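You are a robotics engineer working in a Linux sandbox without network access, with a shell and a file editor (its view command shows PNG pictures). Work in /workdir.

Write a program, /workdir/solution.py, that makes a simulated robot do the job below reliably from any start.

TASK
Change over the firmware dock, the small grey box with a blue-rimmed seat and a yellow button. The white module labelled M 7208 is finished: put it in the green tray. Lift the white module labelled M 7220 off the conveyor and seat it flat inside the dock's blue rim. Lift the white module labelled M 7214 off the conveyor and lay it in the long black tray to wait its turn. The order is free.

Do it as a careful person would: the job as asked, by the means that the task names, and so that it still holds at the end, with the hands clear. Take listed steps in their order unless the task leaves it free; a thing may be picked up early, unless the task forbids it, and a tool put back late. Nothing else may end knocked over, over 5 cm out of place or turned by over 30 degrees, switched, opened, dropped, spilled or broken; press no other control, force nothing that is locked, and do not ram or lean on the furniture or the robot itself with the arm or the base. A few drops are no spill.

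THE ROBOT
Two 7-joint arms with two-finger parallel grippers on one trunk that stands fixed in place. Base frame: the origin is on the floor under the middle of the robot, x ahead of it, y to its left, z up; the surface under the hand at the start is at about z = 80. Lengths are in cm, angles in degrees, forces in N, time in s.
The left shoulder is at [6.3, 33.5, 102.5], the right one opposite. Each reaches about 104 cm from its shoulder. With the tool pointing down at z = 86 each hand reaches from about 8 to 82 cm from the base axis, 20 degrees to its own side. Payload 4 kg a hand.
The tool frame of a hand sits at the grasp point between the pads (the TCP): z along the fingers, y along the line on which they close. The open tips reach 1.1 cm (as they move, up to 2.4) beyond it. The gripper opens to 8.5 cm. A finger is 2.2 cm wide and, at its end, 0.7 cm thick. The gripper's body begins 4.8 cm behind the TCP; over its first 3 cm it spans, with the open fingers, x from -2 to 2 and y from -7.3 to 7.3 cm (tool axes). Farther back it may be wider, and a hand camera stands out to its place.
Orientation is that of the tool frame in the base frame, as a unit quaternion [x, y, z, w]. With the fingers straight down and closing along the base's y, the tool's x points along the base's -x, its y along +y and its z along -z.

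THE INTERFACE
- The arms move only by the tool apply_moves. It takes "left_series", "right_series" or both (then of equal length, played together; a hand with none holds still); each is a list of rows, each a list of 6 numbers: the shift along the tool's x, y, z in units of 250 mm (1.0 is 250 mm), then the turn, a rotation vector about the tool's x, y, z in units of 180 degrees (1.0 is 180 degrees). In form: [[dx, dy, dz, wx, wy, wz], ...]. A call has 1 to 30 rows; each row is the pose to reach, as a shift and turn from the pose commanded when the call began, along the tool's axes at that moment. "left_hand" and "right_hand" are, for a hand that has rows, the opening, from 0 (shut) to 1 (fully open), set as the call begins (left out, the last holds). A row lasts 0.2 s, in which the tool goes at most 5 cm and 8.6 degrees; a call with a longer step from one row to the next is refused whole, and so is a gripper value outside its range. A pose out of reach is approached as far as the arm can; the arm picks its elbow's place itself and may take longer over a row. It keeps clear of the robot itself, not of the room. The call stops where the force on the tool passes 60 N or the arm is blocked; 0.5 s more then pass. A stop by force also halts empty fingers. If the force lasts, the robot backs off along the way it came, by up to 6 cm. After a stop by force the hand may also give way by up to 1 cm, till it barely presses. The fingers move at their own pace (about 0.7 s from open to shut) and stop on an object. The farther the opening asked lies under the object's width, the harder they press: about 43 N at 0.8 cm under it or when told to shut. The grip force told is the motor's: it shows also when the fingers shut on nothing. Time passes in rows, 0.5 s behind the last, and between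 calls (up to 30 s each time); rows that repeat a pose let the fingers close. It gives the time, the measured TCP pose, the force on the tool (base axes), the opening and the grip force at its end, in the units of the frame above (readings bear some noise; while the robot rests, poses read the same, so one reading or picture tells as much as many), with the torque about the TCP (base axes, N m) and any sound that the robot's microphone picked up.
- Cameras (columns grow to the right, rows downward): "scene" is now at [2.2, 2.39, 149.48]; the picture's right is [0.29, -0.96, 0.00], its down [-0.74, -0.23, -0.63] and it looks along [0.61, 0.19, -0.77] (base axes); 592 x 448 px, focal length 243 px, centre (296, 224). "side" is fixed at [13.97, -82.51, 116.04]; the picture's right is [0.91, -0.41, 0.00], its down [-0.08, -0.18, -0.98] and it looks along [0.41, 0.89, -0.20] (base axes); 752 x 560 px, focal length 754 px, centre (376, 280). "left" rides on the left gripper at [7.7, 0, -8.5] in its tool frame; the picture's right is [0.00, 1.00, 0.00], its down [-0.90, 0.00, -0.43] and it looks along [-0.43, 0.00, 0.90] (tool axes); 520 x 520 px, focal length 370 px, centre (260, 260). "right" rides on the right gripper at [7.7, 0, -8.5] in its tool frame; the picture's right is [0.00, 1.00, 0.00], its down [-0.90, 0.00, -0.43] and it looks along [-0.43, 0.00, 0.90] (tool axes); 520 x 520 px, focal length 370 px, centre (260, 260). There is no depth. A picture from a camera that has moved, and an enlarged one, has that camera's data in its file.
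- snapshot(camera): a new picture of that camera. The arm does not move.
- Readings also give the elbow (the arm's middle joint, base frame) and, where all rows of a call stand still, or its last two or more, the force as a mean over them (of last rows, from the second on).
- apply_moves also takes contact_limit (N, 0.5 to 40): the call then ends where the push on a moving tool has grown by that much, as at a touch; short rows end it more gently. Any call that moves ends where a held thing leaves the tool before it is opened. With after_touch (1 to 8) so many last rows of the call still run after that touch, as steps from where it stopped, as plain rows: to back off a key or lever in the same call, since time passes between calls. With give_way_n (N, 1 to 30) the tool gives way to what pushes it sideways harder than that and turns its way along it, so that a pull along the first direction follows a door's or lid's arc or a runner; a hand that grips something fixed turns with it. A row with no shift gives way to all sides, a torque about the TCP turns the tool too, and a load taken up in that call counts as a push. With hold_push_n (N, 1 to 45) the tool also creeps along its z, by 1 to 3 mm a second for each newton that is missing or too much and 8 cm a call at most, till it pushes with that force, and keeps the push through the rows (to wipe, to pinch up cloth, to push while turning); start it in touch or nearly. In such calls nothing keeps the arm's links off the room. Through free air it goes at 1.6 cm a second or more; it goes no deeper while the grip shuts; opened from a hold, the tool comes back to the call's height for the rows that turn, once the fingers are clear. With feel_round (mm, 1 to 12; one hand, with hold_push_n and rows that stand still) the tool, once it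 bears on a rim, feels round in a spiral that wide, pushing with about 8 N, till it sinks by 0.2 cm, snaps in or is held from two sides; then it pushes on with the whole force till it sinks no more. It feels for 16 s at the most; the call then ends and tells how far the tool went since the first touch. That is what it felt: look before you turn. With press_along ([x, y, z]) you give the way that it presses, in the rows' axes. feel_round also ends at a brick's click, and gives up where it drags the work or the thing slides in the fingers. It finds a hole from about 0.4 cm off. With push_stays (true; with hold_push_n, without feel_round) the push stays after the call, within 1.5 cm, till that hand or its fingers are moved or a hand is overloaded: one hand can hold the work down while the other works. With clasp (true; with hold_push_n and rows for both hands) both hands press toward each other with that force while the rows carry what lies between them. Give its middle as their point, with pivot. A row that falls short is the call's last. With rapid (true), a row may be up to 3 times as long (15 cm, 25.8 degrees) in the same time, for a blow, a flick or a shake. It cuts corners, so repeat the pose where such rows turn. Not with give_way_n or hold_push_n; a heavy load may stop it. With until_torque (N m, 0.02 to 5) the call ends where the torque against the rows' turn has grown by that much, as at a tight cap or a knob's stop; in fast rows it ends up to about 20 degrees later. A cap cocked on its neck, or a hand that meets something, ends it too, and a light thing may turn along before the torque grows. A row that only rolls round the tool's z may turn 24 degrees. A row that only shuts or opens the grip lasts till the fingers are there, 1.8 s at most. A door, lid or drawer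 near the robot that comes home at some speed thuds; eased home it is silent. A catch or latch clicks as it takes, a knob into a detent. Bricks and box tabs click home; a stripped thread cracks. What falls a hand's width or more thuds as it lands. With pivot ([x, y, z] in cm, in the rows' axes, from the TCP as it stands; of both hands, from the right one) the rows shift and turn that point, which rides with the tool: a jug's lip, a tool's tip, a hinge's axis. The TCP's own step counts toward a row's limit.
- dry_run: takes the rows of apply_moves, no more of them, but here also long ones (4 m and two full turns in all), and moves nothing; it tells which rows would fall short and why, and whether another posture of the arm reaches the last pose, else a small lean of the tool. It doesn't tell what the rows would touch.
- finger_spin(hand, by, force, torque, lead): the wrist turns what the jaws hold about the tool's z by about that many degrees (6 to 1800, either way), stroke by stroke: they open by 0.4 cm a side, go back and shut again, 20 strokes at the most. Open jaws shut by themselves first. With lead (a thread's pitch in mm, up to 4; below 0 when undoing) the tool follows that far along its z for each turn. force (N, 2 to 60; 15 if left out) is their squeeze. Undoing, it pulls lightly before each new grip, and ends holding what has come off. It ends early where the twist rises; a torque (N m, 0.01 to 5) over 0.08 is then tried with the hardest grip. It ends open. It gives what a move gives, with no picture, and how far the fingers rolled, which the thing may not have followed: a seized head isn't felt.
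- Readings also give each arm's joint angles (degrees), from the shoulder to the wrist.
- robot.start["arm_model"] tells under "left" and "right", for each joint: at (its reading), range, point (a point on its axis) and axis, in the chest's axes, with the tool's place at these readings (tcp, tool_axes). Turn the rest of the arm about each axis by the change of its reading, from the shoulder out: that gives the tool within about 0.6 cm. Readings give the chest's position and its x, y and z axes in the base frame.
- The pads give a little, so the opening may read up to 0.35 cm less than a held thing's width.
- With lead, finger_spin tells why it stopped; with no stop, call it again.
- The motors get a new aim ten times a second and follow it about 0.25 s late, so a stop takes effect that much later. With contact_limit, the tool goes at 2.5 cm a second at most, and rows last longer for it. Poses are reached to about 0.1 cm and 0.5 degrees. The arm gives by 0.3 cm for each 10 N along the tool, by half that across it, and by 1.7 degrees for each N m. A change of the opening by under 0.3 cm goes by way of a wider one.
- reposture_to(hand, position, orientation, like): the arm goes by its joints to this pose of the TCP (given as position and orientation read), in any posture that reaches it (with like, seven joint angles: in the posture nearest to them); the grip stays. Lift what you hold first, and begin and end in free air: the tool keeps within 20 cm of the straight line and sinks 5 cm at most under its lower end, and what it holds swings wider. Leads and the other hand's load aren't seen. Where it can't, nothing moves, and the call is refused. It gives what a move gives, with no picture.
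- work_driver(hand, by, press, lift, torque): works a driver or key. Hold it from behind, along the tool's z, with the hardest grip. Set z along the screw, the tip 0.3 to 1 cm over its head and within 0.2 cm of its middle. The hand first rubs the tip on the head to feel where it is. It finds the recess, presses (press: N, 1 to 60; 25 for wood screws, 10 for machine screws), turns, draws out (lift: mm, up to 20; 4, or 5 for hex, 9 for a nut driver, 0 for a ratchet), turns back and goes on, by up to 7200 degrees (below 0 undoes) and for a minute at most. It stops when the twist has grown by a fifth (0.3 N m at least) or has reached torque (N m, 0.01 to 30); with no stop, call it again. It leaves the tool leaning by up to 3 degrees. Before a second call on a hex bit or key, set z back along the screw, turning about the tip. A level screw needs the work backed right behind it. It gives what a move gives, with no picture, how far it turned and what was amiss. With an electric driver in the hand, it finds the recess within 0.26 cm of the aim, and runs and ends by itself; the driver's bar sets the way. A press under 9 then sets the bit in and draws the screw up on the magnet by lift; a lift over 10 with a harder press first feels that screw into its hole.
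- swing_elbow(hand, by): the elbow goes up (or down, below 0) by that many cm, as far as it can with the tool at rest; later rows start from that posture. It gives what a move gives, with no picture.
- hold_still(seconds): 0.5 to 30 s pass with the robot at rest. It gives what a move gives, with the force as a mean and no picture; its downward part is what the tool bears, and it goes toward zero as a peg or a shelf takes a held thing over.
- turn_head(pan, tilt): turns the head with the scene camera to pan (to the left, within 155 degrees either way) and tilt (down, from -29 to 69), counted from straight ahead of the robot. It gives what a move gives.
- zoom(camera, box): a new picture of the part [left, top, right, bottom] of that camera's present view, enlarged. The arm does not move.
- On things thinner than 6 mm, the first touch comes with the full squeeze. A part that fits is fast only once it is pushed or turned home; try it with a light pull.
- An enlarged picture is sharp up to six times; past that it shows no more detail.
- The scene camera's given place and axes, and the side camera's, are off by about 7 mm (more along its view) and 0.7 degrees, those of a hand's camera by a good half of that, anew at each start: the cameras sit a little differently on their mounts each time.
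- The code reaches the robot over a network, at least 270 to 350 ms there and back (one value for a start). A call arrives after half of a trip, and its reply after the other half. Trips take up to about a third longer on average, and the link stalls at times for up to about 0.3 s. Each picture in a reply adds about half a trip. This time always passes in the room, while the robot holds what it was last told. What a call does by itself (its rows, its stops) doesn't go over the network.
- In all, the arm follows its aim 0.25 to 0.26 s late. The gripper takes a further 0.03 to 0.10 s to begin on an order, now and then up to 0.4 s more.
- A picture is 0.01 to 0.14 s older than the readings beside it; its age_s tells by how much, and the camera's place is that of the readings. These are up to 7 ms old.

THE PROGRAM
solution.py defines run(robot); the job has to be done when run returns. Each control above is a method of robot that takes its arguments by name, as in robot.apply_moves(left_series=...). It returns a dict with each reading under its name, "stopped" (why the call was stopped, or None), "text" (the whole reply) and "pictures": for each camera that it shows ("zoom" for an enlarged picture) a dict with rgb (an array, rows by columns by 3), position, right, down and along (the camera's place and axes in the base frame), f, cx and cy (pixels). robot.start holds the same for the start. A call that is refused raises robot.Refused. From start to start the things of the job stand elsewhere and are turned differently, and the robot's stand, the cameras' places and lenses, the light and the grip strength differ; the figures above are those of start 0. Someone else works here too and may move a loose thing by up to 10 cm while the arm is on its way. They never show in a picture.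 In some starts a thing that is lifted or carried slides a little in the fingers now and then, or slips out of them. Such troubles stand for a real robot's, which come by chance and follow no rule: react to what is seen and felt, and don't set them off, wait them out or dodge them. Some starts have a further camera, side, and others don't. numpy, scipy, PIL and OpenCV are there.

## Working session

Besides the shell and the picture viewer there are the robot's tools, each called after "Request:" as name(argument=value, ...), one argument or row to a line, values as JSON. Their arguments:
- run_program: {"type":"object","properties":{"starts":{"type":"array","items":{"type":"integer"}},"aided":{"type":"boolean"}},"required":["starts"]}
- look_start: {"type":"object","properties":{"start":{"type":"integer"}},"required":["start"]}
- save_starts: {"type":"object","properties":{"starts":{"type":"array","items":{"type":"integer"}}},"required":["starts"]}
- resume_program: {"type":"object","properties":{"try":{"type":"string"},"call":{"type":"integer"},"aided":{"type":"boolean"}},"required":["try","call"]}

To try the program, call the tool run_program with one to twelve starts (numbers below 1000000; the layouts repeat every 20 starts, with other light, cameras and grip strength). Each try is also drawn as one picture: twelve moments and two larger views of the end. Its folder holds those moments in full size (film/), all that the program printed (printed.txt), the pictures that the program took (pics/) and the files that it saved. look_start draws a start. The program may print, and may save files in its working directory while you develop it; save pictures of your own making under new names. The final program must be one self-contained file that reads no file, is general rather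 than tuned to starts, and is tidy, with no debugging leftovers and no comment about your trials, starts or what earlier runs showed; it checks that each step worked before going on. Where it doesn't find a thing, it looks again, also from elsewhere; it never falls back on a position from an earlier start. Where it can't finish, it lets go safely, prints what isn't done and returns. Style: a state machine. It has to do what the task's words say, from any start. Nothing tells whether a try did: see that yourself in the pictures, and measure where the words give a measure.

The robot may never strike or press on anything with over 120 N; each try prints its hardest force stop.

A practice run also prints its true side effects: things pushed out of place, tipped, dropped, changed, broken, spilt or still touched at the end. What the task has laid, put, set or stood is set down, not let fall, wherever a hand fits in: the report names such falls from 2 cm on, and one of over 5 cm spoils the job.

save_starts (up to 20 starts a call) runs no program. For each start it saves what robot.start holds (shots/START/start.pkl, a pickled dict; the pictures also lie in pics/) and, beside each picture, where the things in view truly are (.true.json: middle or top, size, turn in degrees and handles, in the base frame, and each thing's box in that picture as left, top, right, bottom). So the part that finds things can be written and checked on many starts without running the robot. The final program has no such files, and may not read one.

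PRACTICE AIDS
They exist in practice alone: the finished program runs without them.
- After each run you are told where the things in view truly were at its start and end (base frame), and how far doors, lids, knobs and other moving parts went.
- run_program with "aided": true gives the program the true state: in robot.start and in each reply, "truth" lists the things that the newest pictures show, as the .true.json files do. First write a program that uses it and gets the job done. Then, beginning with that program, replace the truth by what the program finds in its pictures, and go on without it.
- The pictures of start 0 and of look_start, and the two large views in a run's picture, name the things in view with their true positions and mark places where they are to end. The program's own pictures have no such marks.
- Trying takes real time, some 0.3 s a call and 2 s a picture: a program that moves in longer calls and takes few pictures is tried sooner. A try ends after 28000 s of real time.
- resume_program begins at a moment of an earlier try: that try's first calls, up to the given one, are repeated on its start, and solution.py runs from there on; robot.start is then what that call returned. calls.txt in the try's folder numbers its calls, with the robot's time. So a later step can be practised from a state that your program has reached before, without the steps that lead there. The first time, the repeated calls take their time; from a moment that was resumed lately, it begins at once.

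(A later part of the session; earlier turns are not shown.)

```bash
cd /workdir; cat src/c_plan.py src/d_robot.py
```

```text
# ---------------------------------------------------------------------------- planning

def attitude(heading, roll, lean):
    """A tool's rotation: heading is the way its camera side faces, and its fingers lean so."""
    return turn("ZXY", heading, roll, np.negative(lean)) @ FINGERS_DOWN


def hover(tools):
    """Where a hand waits, and looks from, before it goes down to these poses."""
    return raised(tools, LIFT + 0.5) @ pose((0.0, 0.0, -6.0))


def way_down(tools):
    top, near = hover(tools), raised(tools, LIFT)
    return np.stack([top, (top + near) / 2, near, tools], axis=-3)


def vantage(rotation, target, distance, slant):
    """The tool pose whose camera sees the target along (slant, 0, 1) in the tool's axes."""
    return pose(target - rotation @ (np.array(CAMERA_PLACE) + distance * np.array([slant, 0.0, 1.0])),
                rotation)


def tip_depth(width):
    """How far the finger tips reach beyond the TCP."""
    return np.interp(width, (0.0, 4.0, 6.2, OPEN_WIDTH), (2.4, 2.25, 1.85, 1.05))


def finger_points(width, side):
    """Points on one finger; a stack of widths gives a stack of such sets."""
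    points = np.concatenate([lattice(*part) for part in FINGER])
    shift = np.stack([0.0 * width, width / 2, tip_depth(width)], axis=-1)
    return (points + shift[..., None, :]) * (1.0, side, 1.0)


def hand_points(width):
    body = np.concatenate([lattice(*part) for part in HAND_BODY])
    return np.concatenate([finger_points(width, -1.0), finger_points(width, 1.0),
                           np.broadcast_to(body, np.shape(width) + body.shape)], axis=-2)


def module_points(above=0.0):
    """Points round a module, from that far above its underside to its top."""
    points = lattice(-MODULE + (0.0, 0.0, above), MODULE, 1.3)
    return points[np.any(abs(points[:, :2]) > MODULE[:2] - 0.1, axis=1) | (points[:, 2] < above - 1.4)]


def wrist_of(side, tools):
    """The wrist's place, counted from the shoulder."""
    return tools[..., :3, 3] - WRIST_LENGTH * tools[..., :3, 2] - SHOULDERS[side]


def joints_of(side, tools):
    """The seven joint angles for these tool poses, with the elbow straight up."""
    wrist = wrist_of(side, tools)
    distance = np.linalg.norm(wrist, axis=-1)

    def corner(near, far):
        cosine = (near ** 2 + distance ** 2 - far ** 2) / (2.0 * near * distance)
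        return np.degrees(np.arccos(np.clip(cosine, -1.0, 1.0)))

    azimuth = np.degrees(np.arctan2(wrist[..., 1], wrist[..., 0]))
    shoulder = np.degrees(np.arccos(wrist[..., 2] / distance)) - corner(UPPER_ARM, FOREARM)
    elbow = corner(UPPER_ARM, FOREARM) + corner(FOREARM, UPPER_ARM)
    hand = np.swapaxes(turn("ZYX", azimuth, shoulder + elbow, 0.0), -1, -2) @ tools[..., :3, :3]
    swivel, bend, twist = np.degrees([np.arctan2(hand[..., 1, 2], hand[..., 0, 2]),
                                      np.arccos(np.clip(hand[..., 2, 2], -1.0, 1.0)),
                                      np.arctan2(-hand[..., 2, 1], hand[..., 2, 0])])
    mirror = np.sign(SHOULDERS[side][1])
    return np.stack([-mirror * azimuth, shoulder, 0.0 * elbow, elbow, mirror * swivel, bend,
                     mirror * twist], axis=-1)


def excess(value, easy, scale):
    return (np.maximum(value - easy, 0.0) / scale) ** 2


def strain(side, tools):
    """How awkward these tool poses are for the arm; infinite where it cannot take them."""
    wrist = wrist_of(side, tools)
    distance = np.linalg.norm(wrist, axis=-1)
    base, _, _, _, swivel, bend, twist = np.moveaxis(joints_of(side, tools), -1, 0)
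    before_trunk = (base > 20.0) & (wrist[..., 0] < 14.0)
    cost = (excess(distance, 66.0, 5.0) + excess(-distance, -38.0, 6.0) + excess(base, 45.0, 25.0)
            + excess(abs(swivel), 70.0, 50.0) + excess(abs(twist), 110.0, 40.0)
            + excess(bend, 100.0, 12.0) + excess(-bend, -25.0, 15.0))
    able = ((REACH[0] < distance) & (distance < REACH[1]) & (bend < 115.0) & (abs(twist) < 165.0)
            & (np.hypot(wrist[..., 0], wrist[..., 1]) > 15.0) & ~before_trunk)
    return np.where(able, cost, np.inf)


def within_reach(side, tool):
    """The pose, moved level toward the shoulder or away from it till the arm can take it."""
    wrist = wrist_of(side, tool)
    radius = np.hypot(*wrist[:2])
    least, most = np.sqrt(np.maximum(np.add(REACH, (3.0, -0.3)) ** 2 - wrist[2] ** 2, 18.0 ** 2))
    return pose(np.r_[wrist[:2] * (np.clip(radius, least, most) / radius - 1.0), 0.0]) @ tool


def sweep(side, start, end, laps=0, arc=False):
    """Poses from start to end: on a straight line, or with the wrist circling the shoulder.

    The heading takes the short way round, and then as many more full turns as laps tells."""
    ends = np.stack([start, end])
    angles = Rotation.from_matrix(ends[:, :3, :3] @ FINGERS_DOWN).as_euler("ZXY", degrees=True)
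    change = wrap(angles[1] - angles[0]) + (360.0 * laps, 0.0, 0.0)
    count = int(max(gap(start, end)[0] / 3.0, np.linalg.norm(change) / 6.0)) + 1
    share = np.arange(1, count + 1)[:, None] / count
    rotations = turn("ZXY", *(angles[0] + share * change).T) @ FINGERS_DOWN
    positions = start[:3, 3] + share * (end - start)[:3, 3]
    if arc:
        wrists = np.log(wrist_of(side, ends)[:, :2] @ (1.0, 1.0j))
        wrists = np.exp(wrists[0] + share[:, 0] * (wrists[1] - wrists[0]))
        positions[:, :2] = (np.column_stack([wrists.real, wrists.imag]) + SHOULDERS[side][:2]
                            + WRIST_LENGTH * rotations[:, :2, 2])
    return pose(positions, rotations)


def grasp_options(module):
    """Ways to grasp a module: tool poses, openings, its pose in the shut hand, and costs.

    The pads take its long sides. They square up a module that is met a little askew."""
    heading, lean, shift, height, skew, roll = combinations(
        (0, 180), (-15, 0, 15, 25, 35, 45, 52, 58), (-1.2, 0.0, 1.2), (0.9, 1.45),
        (0, -5, 5, -10, 10, -15, 15), (0, -8, 8, -14, 14))
    along = (shift - lean / 35.0) * np.cos(np.radians(heading))
    pinch = level(along, 0.0, height + 0.6 - MODULE[2])
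    lowest = tip_depth(2 * MODULE[1]) * np.cos(np.radians(lean)) + 1.1 * abs(np.sin(np.radians(lean)))
    hand = level(0.0, 0.0, lowest - 0.6) @ pose(rotation=attitude(heading, 0.0, lean))
    tools = module @ pinch @ pose(rotation=turn("ZXY", skew, roll, 0.0)) @ hand
    costs = ((lean / 50.0) ** 2 + 0.6 * (lean < 0) + 0.2 * abs(shift) + 0.5 * height
             + abs(skew) / 8.0 + abs(roll) / 3.0)
    widths = np.where((skew == 0) & (roll == 0), RELEASE_WIDTH, OPEN_WIDTH)
    return tools, widths, np.linalg.inv(pinch @ hand), costs


def cheapest(costs, extra_costs, batch):
    """The index with the least cost + extra cost, and that sum; or None if none is finite.

    The extra costs are dear to work out, so they are asked for in batches, cheapest first."""
    order = np.argsort(costs)
    best, least = None, np.inf
    for first in range(0, len(order), batch):
        indices = order[first:first + batch]
        indices = indices[costs[indices] < least - 0.3]
        if not len(indices):
            break
        totals = costs[indices] + extra_costs(indices, least)
        if totals.min() < least:
            best, least = indices[np.argmin(totals)], totals.min()
    return best, least


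Plan = namedtuple("Plan", "label goal side pick width grip cost")


class Station:
    """What is known of the bench and the things on it, and the plans that follow from it."""

    def __init__(self):
        self.holders = {}               # name: pose
        self.modules = {}               # label: pose, of those that no hand holds

    def furniture(self):
        """The fixed things, as a frame and two corners in it."""
        return [(self.holders["dock"], (x0, y0, BENCH_Z), (x1, y1, BENCH_Z + height))
                for x0, x1, y0, y1, height in FURNITURE.values()]

    def obstacles(self, without=None):
        x0, x1, y0, y1 = BENCH_TOP
        boxes = [(self.holders["dock"], (x0, y0, 0.0), (x1, y1, BENCH_Z))] + self.furniture()
        for name, frame in self.holders.items():
            (inner_x, inner_y), (x, y), floor, rim, _ = HOLDERS[name]
            boxes += [(frame, (x0, y0, 0.0), (x1, y1, top)) for x0, x1, y0, y1, top in (
                (-x, x, -y, y, floor), (-x, -inner_x, -y, y, rim), (inner_x, x, -y, y, rim),
                (-x, x, -y, -inner_y, rim), (-x, x, inner_y, y, rim))]
        return boxes + [(module, -MODULE, MODULE) for label, module in self.modules.items()
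                        if label != without]

    def clearances(self, poses, points, without=None):
        """For each row of poses, how near the points come to each obstacle, up to 3 cm."""
        cloud = transform(poses, points).reshape(len(poses), -1, 3).astype(np.float32)
        bounds = corners(cloud.min(axis=(0, 1)), cloud.max(axis=(0, 1)))
        boxes = self.obstacles(without)
        result = np.full((len(poses), len(boxes)), 3.0)
        for column, (frame, low, high) in enumerate(boxes):
            inverse = np.linalg.inv(frame @ pose(np.add(low, high) / 2)).astype(np.float32)
            half = (np.subtract(high, low) / 2).astype(np.float32)
            span = transform(inverse, bounds)
            if np.all(np.maximum(span.min(axis=0), -span.max(axis=0)) < half + 3.0):
                x, y, z = np.moveaxis(abs(transform(inverse, cloud)) - half, -1, 0)
                outside = np.sqrt(sum(np.maximum(axis, 0.0) ** 2 for axis in (x, y, z)))
                inside = np.minimum(np.maximum(np.maximum(x, y), z), 0.0)
                result[:, column] = np.minimum((outside + inside).min(axis=1), 3.0)
        return result

    def crowding(self, poses, points, without=None):
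        clearances = self.clearances(poses, points, without)
        return np.where(clearances.min(axis=1) > 0.2, excess(-clearances, -1.2, 1.1).sum(axis=1), np.inf)

    def on_belt(self, point):
        x, y, _ = transform(np.linalg.inv(self.holders["dock"]), point[None])[0]
        return BELT[0] < x < BELT[1] and BELT[2] < y < BELT[3]

    def floor_under(self, point):
        """The height of the surface that a module would lie on at this place."""
        if self.on_belt(point) and point[2] > BELT_Z - 3.0:
            return BELT_Z
        for name, frame in self.holders.items():
            if np.all(abs(transform(np.linalg.inv(frame), point[None])[0, :2]) < HOLDERS[name].inner):
                return HOLDERS[name].floor
        return BENCH_Z

    def margin(self, name, modules):
        """How far inside a holder's walls these modules' corners are."""
        points = transform(np.linalg.inv(self.holders[name]) @ modules, corners(-MODULE, MODULE))
        return np.min(HOLDERS[name].inner - abs(points[..., :2]), axis=(-1, -2))

    def rests_in(self, goal, module):
        """Whether the module lies flat on the floor of that holder, or of the bench."""
        floor = BENCH_Z if goal == "bench" else HOLDERS[goal].floor
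        if abs(module[2, 3] - MODULE[2] - floor) > 0.55 or tilt_of(module) > 6.0:
            return False
        if goal == "dock" and abs(wrap(yaw_of(module) - yaw_of(self.holders[goal]))) > 10.0:
            return False
        return goal == "bench" or self.margin(goal, module) > -0.6

    def spots(self, goal):
        """Poses in which a module may be set down there, with costs."""
        dock = self.holders["dock"]
        if goal == "dock":
            return dock @ level([0.0], 0.0, HOLDERS[goal].floor + MODULE[2]), np.zeros(1)
        if goal == "bench":
            x, y, yaw = combinations(np.arange(-60, 20, 4.0), np.arange(-25, 1, 4.0), np.arange(0, 360, 30))
            spots = dock @ level(x, y, BENCH_Z + MODULE[2], yaw)
            free = np.ones(len(spots), bool)
            for name, frame in self.holders.items():
                offsets = transform(np.linalg.inv(frame), spots[:, :3, 3])[:, :2]
                free &= np.any(abs(offsets) > np.add(HOLDERS[name].outer, 6.0), axis=1)
            return spots[free], np.hypot(*(spots[free, :2, 3] - BENCH_MIDDLE).T) / 12.0
        holder = HOLDERS[goal]
        x, y, yaw = combinations(np.linspace(-1, 1, 7) * (holder.inner[0] - 4.5),
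                                 (-1.8, 0.0, 1.8), np.arange(0, 360, 10))
        spots = self.holders[goal] @ level(x, y, holder.floor + MODULE[2], yaw)
        margin = self.margin(goal, spots)
        costs = (excess(-margin, -2.5, 1.2) + 0.3 * abs(np.sin(np.radians(2 * yaw)))
                 + 0.05 * np.hypot(x, y))
        return spots[margin > 0.8], costs[margin > 0.8]

    def placement(self, side, grip, goal, label, near=None):
        """The best tool pose for setting down a module held with this grip, and its cost."""
        spots, costs = self.spots(goal)
        tools = spots @ np.linalg.inv(grip)
        ways = way_down(tools)
        costs = costs + strain(side, ways[:, [0, 2, 3]]).max(axis=1)
        if near is not None:
            costs += detour(near, tools)
        hand = np.concatenate([hand_points(2 * MODULE[1]), finger_points(RELEASE_WIDTH, -1.0),
                               finger_points(RELEASE_WIDTH, 1.0), transform(grip, module_points(1.2))])
        best, cost = cheapest(costs, lambda indices, _: self.crowding(ways[indices], hand, label), 12)
        return (None if best is None else tools[best]), cost

    def plan(self, label, goal, tools_now, barred):
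        """The best way to take a module to the goal with one grasp; None if there is none."""
        module = self.modules[label]
        picks, widths, grips, grasp_costs = grasp_options(module)
        ways = way_down(picks)
        body = module_points(1.2)
        room = min(0.2, self.clearances(module[None], body, label).min() - 0.1)
        plans = []
        for side, tool in tools_now.items():
            costs = grasp_costs + strain(side, ways[:, [0, 2, 3]]).max(axis=1) + detour(tool, ways[:, 0])
            for other_side, pick in barred:
                costs[(other_side == side) & (detour(pick, picks) < 0.25)] = np.inf
            placements = {}

            def extra_costs(indices, least):
                extra = self.crowding(ways[indices], hand_points(widths[indices, None]))
                extra += self.crowding(picks[indices], hand_points(2 * MODULE[1]), label)
                lifted = self.clearances(ways[indices] @ grips[indices, None], body, label)
                extra[lifted.min(axis=1) < room] = np.inf
                for row in np.flatnonzero(costs[indices] + extra < least):
                    grip = grips[indices[row]]
                    if grip.tobytes() not in placements:
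                        placements[grip.tobytes()] = self.placement(side, grip, goal, label)[1]
                    extra[row] += placements[grip.tobytes()]
                return extra

            best, cost = cheapest(costs, extra_costs, 12)
            if best is not None:
                plans.append(Plan(label, goal, side, picks[best], widths[best], grips[best], cost))
        return min(plans, key=lambda plan: plan.cost, default=None)

    def routes(self, side, start, end, points):
        """Paths on which the points, which ride with the tool, keep clear; the easiest first."""
        wanted = np.minimum(self.clearances(np.stack([start, end]), points).min(axis=0) - 0.3, 2.0)
        found = []
        for climb in (0.0, 3.0, 6.0, 10.0, 15.0, 22.0):
            height = min(start[2, 3], end[2, 3]) + climb
            first, last = (within_reach(side, raised(tool, height - tool[2, 3])) if tool[2, 3] < height
                           else tool for tool in (start, end))
            for laps, arc in itertools.product((0, -1, 1), (False, True)):
                path = np.concatenate([sweep(side, start, first), sweep(side, first, last, laps, arc),
                                       sweep(side, last, end)])
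                jumps = np.sum(abs(np.diff(joints_of(side, path), axis=0)) > 60.0)
                cost = np.minimum(strain(side, path), 15.0).mean() + 10.0 * jumps + 0.1 * len(path) + arc
                found.append((cost, path))
        found.sort(key=lambda entry: entry[0])
        return (path for _, path in found if np.all(self.clearances(path[None], points) > wanted))


def detour(tool, tools):
    """The cost of going from one tool pose to others: it rises quickly, then levels off."""
    turned = np.linalg.norm(tools[..., :3, :3] - tool[:3, :3], axis=(-1, -2))
    return 0.7 * np.tanh(np.linalg.norm(tools[..., :3, 3] - tool[:3, 3], axis=-1) / 25.0 + turned)


# ---------------------------------------------------------------------------- the robot

class Mishap(Exception):
    """A step did not end as it should."""


class Camera:
    def __init__(self, robot, name):
        self.robot, self.name = robot, name
        self.correction = np.eye(4)
        self.whole = None

    def view(self, picture):
        view = View(picture)
        view.camera = view.camera @ self.correction
        return view

    def look(self):
        self.whole = self.view(self.robot.snapshot(camera=self.name)["pictures"][self.name])
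        return self.whole

    def zoom(self, point, half_size):
        """An enlarged view round a point; the camera must be where it was at its last look."""
        depth = transform(np.linalg.inv(self.whole.camera), point[None])[0, 2]
        size = np.array(self.whole.grey.shape[::-1], float)
        half = size / 2 * np.clip(2.0 * half_size * self.whole.lens[0, 0] / depth / size[1], 0.12, 0.9)
        middle = np.clip(self.whole.project(point[None])[0], half, size - half)
        box = [int(value) for value in np.r_[middle - half, middle + half]]
        return self.view(self.robot.zoom(camera=self.name, box=box)["pictures"]["zoom"])


class Arm:
    def __init__(self, robot, side):
        self.robot, self.side = robot, side
        self.camera = Camera(robot, side)
        self.grip = None                # the pose in the tool's frame of the module that it holds
        outward = np.sign(SHOULDERS[side][1])
        self.rest = pose((22.0, 62.0 * outward, 112.0), attitude(61.0 * outward, 0.0, 0.0))
        self.update(robot.start)

    def update(self, reply):
        position, orientation, self.width, self.elbow = (
            reply[f"{self.side}_{name}"] for name in ("position", "orientation", "grip_width", "elbow"))
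        self.tool = pose(position, Rotation.from_quat(orientation).as_matrix())
        return reply

    def is_at(self, tool, distance=1.0, angle=3.0):
        return np.all(np.less(gap(self.tool, tool), (distance, angle)))

    def is_gripping(self):
        return abs(self.width - 2 * MODULE[1]) < 0.5

    def rows(self, path):
        steps = np.linalg.inv(self.tool) @ path
        turns = Rotation.from_matrix(steps[:, :3, :3]).as_rotvec() / np.pi
        return {f"{self.side}_series": np.hstack([steps[:, :3, 3] / 25.0, turns]).tolist()}

    def paced(self, path, step):
        """The path, cut into steps that one row may take."""
        poses = [self.tool]
        for target in path:
            start = poses[-1]
            change = np.linalg.inv(start) @ target
            change = np.r_[change[:3, 3], Rotation.from_matrix(change[:3, :3]).as_rotvec(degrees=True)]
            efforts = np.divide(gap(start, target), (step, 6.5))
            count = int(np.ceil(efforts.max() - 0.01))
            poses += [start @ nudge(change * k / count) for k in range(1, count + 1)]
        return np.array(poses[1:])

    def can_follow(self, path):
        chosen = np.unique(np.linspace(0, len(path) - 1, 30).round().astype(int))
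        return "would fall short:" not in self.robot.dry_run(**self.rows(path[chosen]))["text"]

    def play(self, path, step, **options):
        """Moves along the path; returns why the robot stopped early, if it did."""
        poses = self.paced(path, step)
        for first in range(0, len(poses), 30):
            part = poses[first:first + 30]
            stopped = self.update(self.robot.apply_moves(**self.rows(part), **options))["stopped"]
            if self.grip is not None and not self.is_gripping():
                raise Mishap("the module has slipped out of the fingers")
            if stopped:
                return stopped
            if not self.is_at(part[-1]):
                raise Mishap(f"the {self.side} hand fell short of its way")
        return None

    def follow(self, path, step=3.5):
        stopped = self.play(path, step)
        if stopped:
            raise Mishap(stopped)

    def cruise(self, path):
        """Follows a long path in legs, and between them keeps the elbow up over the bench."""
        for leg in np.array_split(path, int(np.ceil(len(path) / 14))):
            self.follow(leg)
            shoulder = np.radians(joints_of(self.side, self.tool)[1])
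            slack = SHOULDERS[self.side][2] + UPPER_ARM * np.cos(shoulder) - self.elbow[2]
            if slack > 4.0 and self.elbow[2] < ELBOW_Z:
                self.update(self.robot.swing_elbow(hand=self.side, by=float(slack - 1.0)))

    def feel(self, tool, step):
        """Goes slowly toward the pose; tells whether a touch has stopped the hand."""
        return self.play([tool], step, contact_limit=TOUCH) is not None

    def set_width(self, width):
        command = {f"{self.side}_series": [[0.0] * 6], f"{self.side}_hand": float(width / OPEN_WIDTH)}
        self.update(self.robot.apply_moves(**command))

    def swing_to(self, tool):
        """Goes through free air by the joints, into a posture with the elbow up."""
        self.update(self.robot.reposture_to(
            hand=self.side, position=tool[:3, 3].tolist(),
            orientation=Rotation.from_matrix(tool[:3, :3]).as_quat().tolist(),
            like=joints_of(self.side, tool).tolist()))
        if not self.is_at(tool, 1.5, 4.0):
            raise Mishap(f"the {self.side} hand fell short of its way")

    def look(self):
        """A view from the hand, in which the fingers and what they hold are marked as hidden."""
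        view = self.camera.look()
        for side in (-1.0, 1.0):
            finger = finger_points(self.width, side)
            view.hide(self.tool, finger.min(axis=0) * (0.7, 1.0, 1.0) - 0.2,
                      finger.max(axis=0) * (0.7, 1.0, 1.0) + 0.2)
        view.hide(self.tool, *HAND_BODY[0][:2])
        return view
```

```bash
cd /workdir; cat src/e_states.py dev/debug_tail.py dev/common.py
```

```text
# -------------------------------------------------------------------- the state machine

class Changeover:
    """Each state is a method that does one step, checks it, and returns the next state.

    prepare -> survey -> choose -> approach -> grasp -> carry -> set_down -> release -> choose ...
    and, when nothing is left to choose, final_check -> finish. A module that is not where it
    was leads to search, and a step that goes wrong to recover.
    """

    def __init__(self, robot):
        self.robot = robot
        self.arms = {side: Arm(robot, side) for side in SHOULDERS}
        self.head = Camera(robot, "scene")
        self.station, self.face = Station(), Face()
        self.arm = self.arms["right"]   # the one at work; the other one rests
        self.label = self.goal = self.plan = self.place = None
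        self.done, self.checked, self.abandoned = set(), set(), {}
        self.visits, self.barred = Counter(), []

    def run(self):
        state = self.prepare
        while state is not None:
            self.visits[state.__name__, self.label] += 1
            if self.visits[state.__name__, self.label] > MOST_VISITS and state != self.choose:
                state = self.abandon
            try:
                state = state()
            except (Mishap, self.robot.Refused) as mishap:
                print(f"Setback: {mishap}")
                state = self.recover

    # Moving

    def travel(self, tool):
        """Takes the working hand to a pose through free air."""
        arm = self.arm
        if arm.is_at(tool, 0.3, 1.0):
            return
        points = hand_points(arm.width)
        if arm.grip is not None:
            points = np.concatenate([points, transform(arm.grip, module_points())])
        for path in itertools.islice(self.station.routes(arm.side, arm.tool, tool, points), 4):
            if (len(path) <= 4 and arm.is_at(tool, 6.0, 15.0)) or arm.can_follow(path):
                arm.cruise(path)
                return
        self.rise(arm)
        arm.swing_to(self.overhead(arm, tool))
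        arm.follow(sweep(arm.side, arm.tool, tool))

    @staticmethod
    def overhead(arm, tool):
        return within_reach(arm.side, raised(tool, max(SAFE_Z - tool[2, 3], 0.0)))

    def rise(self, arm):
        arm.follow(sweep(arm.side, arm.tool, self.overhead(arm, arm.tool)))

    def park(self, arm):
        if not arm.is_at(arm.rest, 2.0, 5.0):
            self.rise(arm)
            arm.swing_to(arm.rest)

    def take_arm(self, side):
        if side != self.arm.side:
            self.park(self.arm)
        self.arm = self.arms[side]

    def go_look_at(self, rotation, target, distance, slant):
        """Brings the hand's camera to bear on the target, with the hand well over everything."""
        tool = vantage(rotation, target, distance, slant)
        self.travel(within_reach(self.arm.side, raised(tool, max(LOOK_Z - tool[2, 3], 0.0))))
        return self.arm.look()

    def sweep_with_hands(self, places):
        """Views of the places, one after another, each from the nearer hand."""
        for place in places:
            self.take_arm("left" if place[1] > 0.0 else "right")
            away = place - SHOULDERS[self.arm.side]
            lean = np.clip(np.hypot(*away[:2]) - 55.0, 0.0, 40.0)
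            rotation = attitude(np.degrees(np.arctan2(away[1], away[0])), 0.0, lean)
            yield place, self.go_look_at(rotation, place, 38.0, -0.3)

    # Seeing

    def sight_holder(self, view, name, around, half_size):
        """Looks for a holder round a pose and notes where it is; tells whether it was seen."""
        known = "dock" in self.station.holders
        if name == "dock":
            guess = self.station.holders[name] if known else find_dock(view, around, half_size)
        else:
            guess = find_tray(view, name, around, half_size)
        if guess is None:
            return False
        found, length, share = fit_holder(view, name, guess, 2.0 if name == "dock" and known else 1.2)
        if length * share < 12.0 or share < 0.45:
            return False
        self.station.holders[name] = found
        return True

    def mask_surroundings(self, view):
        """Hides the furniture, the modules and the floor, where no tray is to be looked for."""
        for name, (frame, low, high) in zip(FURNITURE, self.station.furniture()):
            view.hide(frame, np.add(low, (0.0, 0.0, 2.5 * (name in RAISED_FURNITURE))), high)
        x0, x1, y0, _ = BENCH_TOP
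        view.hide(self.station.holders["dock"], (x0, y0 - 80.0, BENCH_Z), (x1, y0, BENCH_Z))
        for module in self.station.modules.values():
            view.hide(module, -MODULE, MODULE)

    def track_holder(self, view, name):
        """Measures a known holder again with the hand's camera; tells whether it was seen."""
        if self.arm.grip is not None:
            view.hide(self.arm.tool @ self.arm.grip, -MODULE - 0.2, MODULE + 0.2)
        if name != "dock":
            self.mask_surroundings(view)
        return self.sight_holder(view, name, self.station.holders[name], (28.0, 28.0))

    def sight_modules(self, camera, view, around, half_size, heights):
        """Notes the modules that the view shows round a place; returns their labels."""
        seen = set()
        for height in heights:
            for module in self.face.find(view, level(*around[:2], height), half_size, ALL_YAWS, 3):
                module = self.face.laid_on(view, module, self.station.floor_under(module[:3, 3]))
                label = self.face.read(view, module)
                if label is None:
                    close = camera.zoom(module[:3, 3], 7.0)
                    for again in self.face.find(close, module, 1.5, [0.0], 1):
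                        label = self.face.read(close, again)
                if label is None or label in seen:
                    continue
                seen.add(label)
                known = self.station.modules.get(label)
                if camera is not self.head or known is None or gap(known, module)[0] > 3.5:
                    self.station.modules[label] = module
        return seen

    def find_again(self, view, module):
        """A module's pose, if the view shows it close to the given one; else None."""
        for tilt in (0.0, 20.0, -20.0, 40.0, -40.0):
            guess = module @ pose(rotation=turn("ZXY", 0.0, 0.0, tilt))
            for found in self.face.find(view, guess, 3.5, (-8.0, 0.0, 8.0), 1):
                return found
        return None

    def measure_grip(self, view):
        """Sees how the module sits in the fingers now; returns its pose."""
        module = self.find_again(view, self.arm.tool @ self.arm.grip)
        if module is None:
            raise Mishap("the module is not to be seen in the fingers")
        self.arm.grip = np.linalg.inv(self.arm.tool) @ module
        return module

    def search_places(self, near):
        """Places that cover the bench and the belt, the nearest to the given point first."""
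        x, y = combinations((30.0, 52.0, 74.0, 96.0), np.arange(-55.0, 56.0, 22.0))
        places = np.column_stack([x, y, np.full(len(x), BENCH_Z)])
        places = places[np.hypot(x, abs(y) - 33.5) < 102.0]
        return places[np.argsort(np.linalg.norm(places - near, axis=1))]

    # States

    def prepare(self):
        """Calibrates the hand cameras and takes the hands out of the head camera's view."""
        for side, arm in self.arms.items():
            correction, quality = calibrate_mount(self.robot.start["pictures"][side],
                                                  self.robot.start[f"{side}_grip_width"])
            self.park(arm)
            if quality < 0.8:
                second = calibrate_mount(arm.camera.look().picture, arm.width)
                correction, _ = max((correction, quality), second, key=lambda result: result[1])
            arm.camera.correction = correction
        return self.survey

    def survey(self):
        """Finds the dock and the trays, from more sides till all are found; then the modules."""
        station, whole = self.station, level(48.0, 0.0, BENCH_Z)

        def views():
            for pan, tilt in HEAD_POSES:
                self.robot.turn_head(pan=pan, tilt=tilt)
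                yield whole, (38.0, 72.0), self.head.look()
            if "dock" in station.holders:
                for place, view in self.sweep_with_hands(self.search_places(np.r_[BENCH_MIDDLE, 0.0])[:10]):
                    yield level(*place), (30.0, 30.0), view

        self.park(self.arm)
        for around, half_size, view in views():
            if "dock" in station.holders or self.sight_holder(view, "dock", around, half_size):
                self.mask_surroundings(view)
                for name in HOLDERS.keys() - station.holders.keys():
                    self.sight_holder(view, name, around, half_size)
            if len(station.holders) == len(HOLDERS):
                break
        for label, goal in GOALS.items():
            if not {"dock", goal} <= station.holders.keys() and label not in self.done:
                self.abandoned[label] = "its place was not found"
        if "dock" in station.holders and not station.modules and self.head.whole is view:
            dock = station.holders["dock"]
            seat, belt = transform(dock, np.array([(0.0, 0.0, HOLDERS["dock"].floor + MODULE[2]),
                                                   (-33.0, 27.0, BELT_Z + MODULE[2])]))
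            for place, zoomed, searched in ((seat, 9.0, 5.0), (belt, 17.0, 22.0)):
                self.sight_modules(self.head, self.head.zoom(place, zoomed), place, searched, [place[2]])
        return self.choose

    def choose(self):
        """Picks the next module that can be moved, and plans its trip."""
        station = self.station
        pending = [label for label in GOALS if label not in self.done and label not in self.abandoned]
        if not pending:
            return self.final_check
        for self.label in pending:
            if self.label not in station.modules:
                return self.search
        for self.label in pending:
            if self.make_plan():
                return self.approach
        self.label = pending[0]
        if self.barred:
            self.barred = []
            return self.search
        self.abandoned[self.label] = "no way was found to move it"
        return self.choose

    def make_plan(self):
        """Plans the module's trip to its goal, or to the bench where that is much easier."""
        station, label = self.station, self.label
        module = station.modules[label]
        if GOALS[label] == "dock" and any(station.margin("dock", other) > -5.0
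                                          for name, other in station.modules.items() if name != label):
            return False
        tools = {side: arm.tool for side, arm in self.arms.items()}
        plan = station.plan(label, GOALS[label], tools, self.barred)
        if plan is None or plan.cost > 6.0:
            regrip = station.plan(label, "bench", tools, self.barred)
            if regrip is not None and (plan is None or regrip.cost + 3.5 < plan.cost):
                plan = regrip
        self.plan = plan
        return plan is not None

    def approach(self):
        """Goes over the module, sees where it lies now, and plans again on that."""
        station, label = self.station, self.label
        self.take_arm(self.plan.side)
        self.barred.append((self.plan.side, self.plan.pick))
        self.travel(hover(self.plan.pick))
        self.barred.pop()
        view, expected = self.arm.look(), station.modules[label]
        if station.margin("dock", expected) > -5.0:
            self.track_holder(view, "dock")
        if label not in self.sight_modules(self.arm.camera, view, expected[:3, 3], 14.0, [expected[2, 3]]):
            return self.search
        if not self.make_plan():
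            return self.choose
        near = self.plan.side == self.arm.side and self.arm.is_at(hover(self.plan.pick), 6.0, 30.0)
        return self.grasp if near else self.approach

    def grasp(self):
        """Goes down round the module, shuts the fingers and lifts it."""
        arm, plan = self.arm, self.plan
        module = self.station.modules[self.label]
        self.barred.append((plan.side, plan.pick))
        self.travel(hover(plan.pick))
        if abs(arm.width - plan.width) > 0.15:
            arm.set_width(plan.width)
        arm.follow([raised(plan.pick, LIFT)], 2.0)
        touched = arm.feel(plan.pick, 0.5)
        found = self.find_again(arm.look(), module)
        moved = found is None or np.any(np.greater(gap(found, module), (0.8, 8.0)))
        if moved or not touched:
            self.barred.pop()
        if moved or touched:
            arm.follow([raised(arm.tool, LIFT), hover(plan.pick)], 2.0)
            return self.approach
        arm.set_width(SQUEEZE_WIDTH)
        if not arm.is_gripping():
            raise Mishap("the fingers did not shut on the module")
        arm.grip, self.goal, self.barred = plan.grip, plan.goal, []
        del self.station.modules[self.label]
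        arm.follow([raised(plan.pick, LIFT), hover(plan.pick)], 1.5)
        return self.carry

    def plan_placement(self):
        """Plans how to set the held module down: at its goal, or else on the bench."""
        arm = self.arm
        for self.goal in dict.fromkeys((self.goal, "bench")):
            if self.goal == "bench" or self.goal in self.station.holders:
                self.place, _ = self.station.placement(arm.side, arm.grip, self.goal, self.label, self.place)
                if self.place is not None:
                    return
        raise Mishap("no way was found to set the module down")

    def carry(self):
        """Takes the module to where its goal is in full view, and sees where that is now."""
        self.measure_grip(self.arm.look())
        self.place = None
        self.plan_placement()
        if self.goal == "bench":
            return self.set_down
        target = self.station.holders[self.goal][:3, 3] + (0.0, 0.0, HOLDERS[self.goal].rim)
        for distance in (27.0, 42.0):
            view = self.go_look_at(self.place[:3, :3], target, distance, -0.1)
            self.measure_grip(view)
            if self.track_holder(view, self.goal) or self.goal == "dock":
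                break
        else:
            print(f"The {self.goal} is out of sight; the module waits on the bench.")
            del self.station.holders[self.goal]
            self.goal = "bench"
        self.plan_placement()
        return self.set_down

    def set_down(self):
        """Lowers the module till it touches, and makes sure that it lies where it should."""
        arm, station, goal = self.arm, self.station, self.goal
        self.travel(hover(self.place))
        view = arm.look()
        self.measure_grip(view)
        if goal != "bench":
            before = station.holders[goal]
            if self.track_holder(view, goal) and gap(before, station.holders[goal])[0] > 2.5:
                return self.carry
        self.plan_placement()
        if self.goal != goal or not arm.is_at(hover(self.place), 4.0, 15.0):
            return self.set_down
        arm.follow([raised(self.place, LIFT)], 1.5)
        touched = arm.feel(raised(self.place, 0.6), 0.5) or arm.feel(raised(self.place, -0.9), 0.2)
        module = self.measure_grip(arm.look())
        if touched and station.rests_in(goal, module):
            return self.release
        arm.follow([raised(arm.tool, LIFT), hover(arm.tool)], 1.5)
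        return self.carry

    def release(self):
        """Lets go, draws the hand back and looks at the result."""
        arm, station, label = self.arm, self.station, self.label
        module = station.modules[label] = arm.tool @ arm.grip
        arm.grip = None
        arm.set_width(RELEASE_WIDTH)
        arm.follow([raised(arm.tool, LIFT), hover(arm.tool)], 1.5)
        if self.goal != GOALS[label]:
            station.modules[label] = level(*module[:2, 3], BENCH_Z + MODULE[2], yaw_of(module))
            return self.choose if len(station.holders) == len(HOLDERS) else self.survey
        return self.verify

    def verify(self):
        """Checks with the hand's camera that the module lies flat inside its holder."""
        station, label = self.station, self.label
        view, expected = self.arm.look(), station.modules[label]
        if label not in self.sight_modules(self.arm.camera, view, expected[:3, 3], 12.0, [expected[2, 3]]):
            return self.search
        self.track_holder(view, GOALS[label])
        if station.rests_in(GOALS[label], station.modules[label]):
            print(f"M {label} lies in the {GOALS[label]}.")
            self.done.add(label)
        return self.choose

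    def search(self):
        """Looks for a module: round where it last was, then all over, by head and by hand."""
        station, label = self.station, self.label
        last = station.modules.pop(label, None)
        near = np.r_[BENCH_MIDDLE, BENCH_Z] if last is None else last[:3, 3]
        near = np.r_[near[:2], station.floor_under(near)]
        heights = (BENCH_Z + 2.5, BELT_Z + MODULE[2])

        def views():
            if last is not None and not self.arm.is_at(self.arm.rest, 2.0, 5.0):
                yield self.arm.camera, near, self.go_look_at(self.arm.tool[:3, :3], near, 36.0, -0.3)
            self.park(self.arm)
            self.robot.turn_head(pan=HEAD_POSES[0][0], tilt=HEAD_POSES[0][1])
            self.head.look()
            places = np.vstack([near, self.search_places(near)])
            for place in places:
                yield self.head, place, self.head.zoom(place, 16.0)
            for place, view in self.sweep_with_hands(places):
                yield self.arm.camera, place, view

        for camera, place, view in views():
            if label in self.sight_modules(camera, view, place, 22.0, heights):
                return self.choose
        self.abandoned[label] = "it was not found"
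        return self.choose

    def recover(self):
        """Gets the hand into free air after a setback, and goes on from what it then holds."""
        arm = self.arm
        arm.update(self.robot.hold_still(seconds=0.5))
        if arm.grip is not None and arm.is_gripping():
            arm.follow([within_reach(arm.side, raised(arm.tool, 3.0))], 1.5)
            return self.carry
        if arm.grip is not None:
            self.station.modules[self.label], arm.grip = arm.tool @ arm.grip, None
            arm.set_width(OPEN_WIDTH)
            return self.search
        if arm.width < RELEASE_WIDTH - 0.2:
            arm.set_width(RELEASE_WIDTH)
        self.park(arm)
        return self.choose if self.station.holders else self.survey

    def abandon(self):
        """Gives up a module after too many tries; one that is held is lowered till it touches."""
        arm = self.arm
        if self.label is None or self.label in self.abandoned:
            return self.finish
        self.abandoned[self.label] = "it took too many tries"
        if arm.grip is not None:
            arm.feel(raised(arm.tool, BENCH_Z - arm.tool[2, 3]), 0.5)
            self.station.modules[self.label], arm.grip = arm.tool @ arm.grip, None
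            arm.set_width(RELEASE_WIDTH)
            arm.follow([raised(arm.tool, LIFT), hover(arm.tool)], 1.5)
        return self.choose

    def final_check(self):
        """With both hands clear, sees that every module that was set down is still in place."""
        station = self.station
        for self.label in sorted(self.done - self.checked):
            self.park(self.arm)
            if self.head.whole is None or not self.checked:
                self.head.look()
            self.checked.add(self.label)
            before = station.modules[self.label]
            place = before[:3, 3]
            seen = self.sight_modules(self.head, self.head.zoom(place, 12.0), place, 12.0, [place[2]])
            if self.label not in seen or station.modules[self.label] is not before:
                self.done.remove(self.label)
                next(self.sweep_with_hands([station.modules[self.label][:3, 3]]))
                return self.verify
        return self.finish

    def finish(self):
        for label, goal in GOALS.items():
            if label not in self.done:
                reason = self.abandoned.get(label, "the work could not go on")
                print(f"Not done: M {label} is not in the {goal}, as {reason}.")
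        try:
            self.park(self.arm)
        except (Mishap, self.robot.Refused) as mishap:
            print(f"The {self.arm.side} hand could not be parked: {mishap}")
        if len(self.done) == len(GOALS):
            print("The changeover is done.")


def run(robot):
    Changeover(robot).run()


# ---- development trace
import time as _time, pickle as _pickle
def _ang(T):
    a=Rotation.from_matrix(T[:3,:3]@FINGERS_DOWN).as_euler('ZXY',degrees=True); return np.array([a[0],a[1],-a[2]])
def _p(T): return 'None' if T is None else '(%.2f %.2f %.2f yaw %.1f tilt %.1f)'%(*T[:3,3],yaw_of(T),tilt_of(T))
class _Spy:
    def __init__(s,r): s.r=r; s.n=0; s.t=0; s.pics=0
    def __getattr__(s,k):
        f=getattr(s.r,k)
        if k in('start','Refused'): return f
        def g(**a):
            q=f(**a); s.n+=1; s.t=q.get('time_s',s.t)
            ex=[l for l in q['text'].split('\n') if not l.startswith(('left_','right_','chest','head','time','truth')) and 'joints allow' not in l]
            side=a.get('hand') or ('left' if 'left_series' in a else 'right' if 'right_series' in a else None)
            m=f"   [{s.n}] {k} t={s.t}"
            if side and side+'_position' in q and k!='dry_run':
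                T=pose(q[side+'_position'],Rotation.from_quat(q[side+'_orientation']).as_matrix())
                m+=f" {side} n={len(a.get(side+'_series',[]))} {T[:3,3]} {np.round(_ang(T),1)} w={q[side+'_grip_width']} F={q[side+'_contact_force']} j={np.round(q[side+'_joint angles']).astype(int)} e={q[side+'_elbow'][2]:.0f}"
            if k in('snapshot','zoom'): m+=' '+a['camera']; ex=[]
            print(m,' | '.join(ex)[:200])
            return q
        return g
def _trace(cls,name,show):
    f=getattr(cls,name)
    def g(self,*a,**k):
        t=_time.process_time(); r=f(self,*a,**k); m=show(self,a,r)
        if m: print('  ',name,m,'%.1fs'%(_time.process_time()-t))
        return r
    g.__name__=name; setattr(cls,name,g)
def _state(name):
    f=getattr(Changeover,name)
    def g(self):
        print('==',name,self.label,self.goal); return f(self)
    g.__name__=name; setattr(Changeover,name,g)
for _n in 'prepare survey choose approach grasp carry set_down release verify search recover abandon final_check finish'.split(): _state(_n)
_trace(Changeover,'sight_holder',lambda s,a,r:f"{a[1]} {r} {_p(s.station.holders.get(a[1]))}")
_trace(Changeover,'sight_modules',lambda s,a,r:str({l:_p(s.station.modules[l]) for l in r}))
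_trace(Changeover,'find_again',lambda s,a,r:f"{_p(r)} expected {_p(a[1])}")
_trace(Changeover,'make_plan',lambda s,a,r:s.plan and f"{s.plan.label}->{s.plan.goal} {s.plan.side} cost {s.plan.cost:.1f} at {s.plan.pick[:3,3]} {np.round(_ang(s.plan.pick))} w {s.plan.width} skew {wrap(yaw_of(s.plan.pick@s.plan.grip)-yaw_of(s.station.modules[s.plan.label])):.0f}" or 'none')
_trace(Changeover,'plan_placement',lambda s,a,r:f"{s.goal} module {_p(s.place@s.arm.grip)} tool {np.round(_ang(s.place))}")
_fh=fit_holder
def fit_holder(*a):
    r=_fh(*a); print('      fit_holder',a[1],'guess',_p(a[2]),'->',_p(r[0]),r[1],round(r[2],2)); return r
_cm=calibrate_mount
def calibrate_mount(*a):
    r=_cm(*a); print('      mount',np.round(r[0][:3,3],2),round(r[1],2)); _pickle.dump(r,open('mount_%d.pkl'%(len(_M)),'wb')); _M.append(r); return r
_M=[]
_ff=Face.fit
def _fit(self,view,face,spread):
    r=_ff(self,view,face,spread)
    if r[1]>0.6: print('      face fit',_p(r[0]),'match %.2f'%r[1],'flat' if spread[2]<1 else '')
    return r
Face.fit=_fit
_LOG=[]
def _keep(kind,**k):
    v=k.pop('view'); p=dict(v.picture); p['rgb']=cv2.imencode('.jpg',np.asarray(p['rgb'])[...,::-1],[cv2.IMWRITE_JPEG_QUALITY,97])[1]
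    _LOG.append(dict(kind=kind,picture=p,camera=v.camera,**k)); _pickle.dump(_LOG,open('views.pkl','wb'))
_th=Changeover.track_holder
def _track(self,view,name):
    _keep('holder',view=view,name=name,n=self.robot.n,tool=self.arm.tool,width=self.arm.width,grip=self.arm.grip,holders=dict(self.station.holders),modules=dict(self.station.modules))
    return _th(self,view,name)
Changeover.track_holder=_track
def run(robot):
    np.set_printoptions(precision=2,suppress=True,linewidth=200)
    Changeover(_Spy(robot)).run()
import json,pickle,numpy as np,cv2
def truth(s):
    seen={}
    for c in ['scene','left','right','side']:
        try: t=json.load(open(f'/workdir/shots/{s}/pics/000_{c}.true.json'))
        except Exception as e: continue
        for o in t['things']:
            o=dict(o); o.pop('box',None)
            seen[json.dumps(o)]=o
    return list(seen.values())
def start(s): return pickle.load(open(f'/workdir/shots/{s}/start.pkl','rb'))
def save(name,rgb): cv2.imwrite(name,np.ascontiguousarray(rgb[...,::-1]) if rgb.ndim==3 else rgb)
def grid(ims,cols):
    h=max(i.shape[0] for i in ims); w=max(i.shape[1] for i in ims)
    rows=(len(ims)+cols-1)//cols
    out=np.zeros((rows*h,cols*w,3),np.uint8)
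    for k,i in enumerate(ims):
        if i.ndim==2: i=np.dstack([i]*3)
        out[k//cols*h:k//cols*h+i.shape[0],k%cols*w:k%cols*w+i.shape[1]]=i
    return out
def proj(c,P):
    d=np.asarray(P,float)-c['position']; z=d@c['along']
    return np.stack([c['cx']+c['f']*(d@c['right'])/z, c['cy']+c['f']*(d@c['down'])/z],-1)
def ray(c,u,v): return c['along']+(u-c['cx'])/c['f']*c['right']+(v-c['cy'])/c['f']*c['down']
def hit(c,u,v,z):
    d=ray(c,u,v); return c['position']+d*(z-c['position'][2])/d[2]
def tri(obs):
    A=np.zeros((3,3));b=np.zeros(3)
    for c,u,v in obs:
        d=ray(c,u,v); d/=np.linalg.norm(d); M=np.eye(3)-np.outer(d,d); A+=M; b+=M@c['position']
    return np.linalg.solve(A,b)
def top(c,x0,x1,y0,y1,z,res,step=5):
    xs=np.arange(x1,x0,-res); ys=np.arange(y1,y0,-res)
    X,Y=np.meshgrid(xs,ys,indexing='ij'); uv=(proj(c,np.dstack([X,Y,X*0+z]))-.5).astype(np.float32)
    im=cv2.remap(c['rgb'],uv[...,0],uv[...,1],cv2.INTER_CUBIC)
    if step:
      for x in np.arange(np.ceil(x0/step)*step,x1,step):
        i=int(round((x1-x)/res)); im[i:i+1,::4]=(255,0,0); cv2.putText(im,'%g'%x,(0,i),0,.4,(255,0,255),1)
      for y in np.arange(np.ceil(y0/step)*step,y1,step):
        j=int(round((y1-y)/res)); im[::4,j:j+1]=(255,0,0); cv2.putText(im,'%g'%y,(j,12),0,.4,(255,0,255),1)
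    return im
from scipy.spatial.transform import Rotation as Rot
def toolpose(c,h): return np.array(c['read'][h+'_position']), Rot.from_quat(c['read'][h+'_orientation']).as_matrix()
def intool(c,h):
    p,R=toolpose(c,h); d=dict(c); d['position']=R.T@(c['position']-p)
    for k in('right','down','along'): d[k]=R.T@c[k]
    return d
def axes(c): return np.stack([c['right'],c['down'],c['along']],1)
def corrected(c,x):
    A=axes(c); d=dict(c); d['position']=c['position']+A@x[:3]; A=A@Rot.from_rotvec(x[3:6]).as_matrix()
    d['right'],d['down'],d['along']=A.T; return d
def rect(c,org,ex,ey,us,vs,img=None):
    U,V=np.meshgrid(us,vs); P=org+U[...,None]*ex+V[...,None]*ey
    uv=(proj(c,P)-.5).astype(np.float32)
    return cv2.remap(c['rgb'] if img is None else img,uv[...,0],uv[...,1],cv2.INTER_CUBIC)
```

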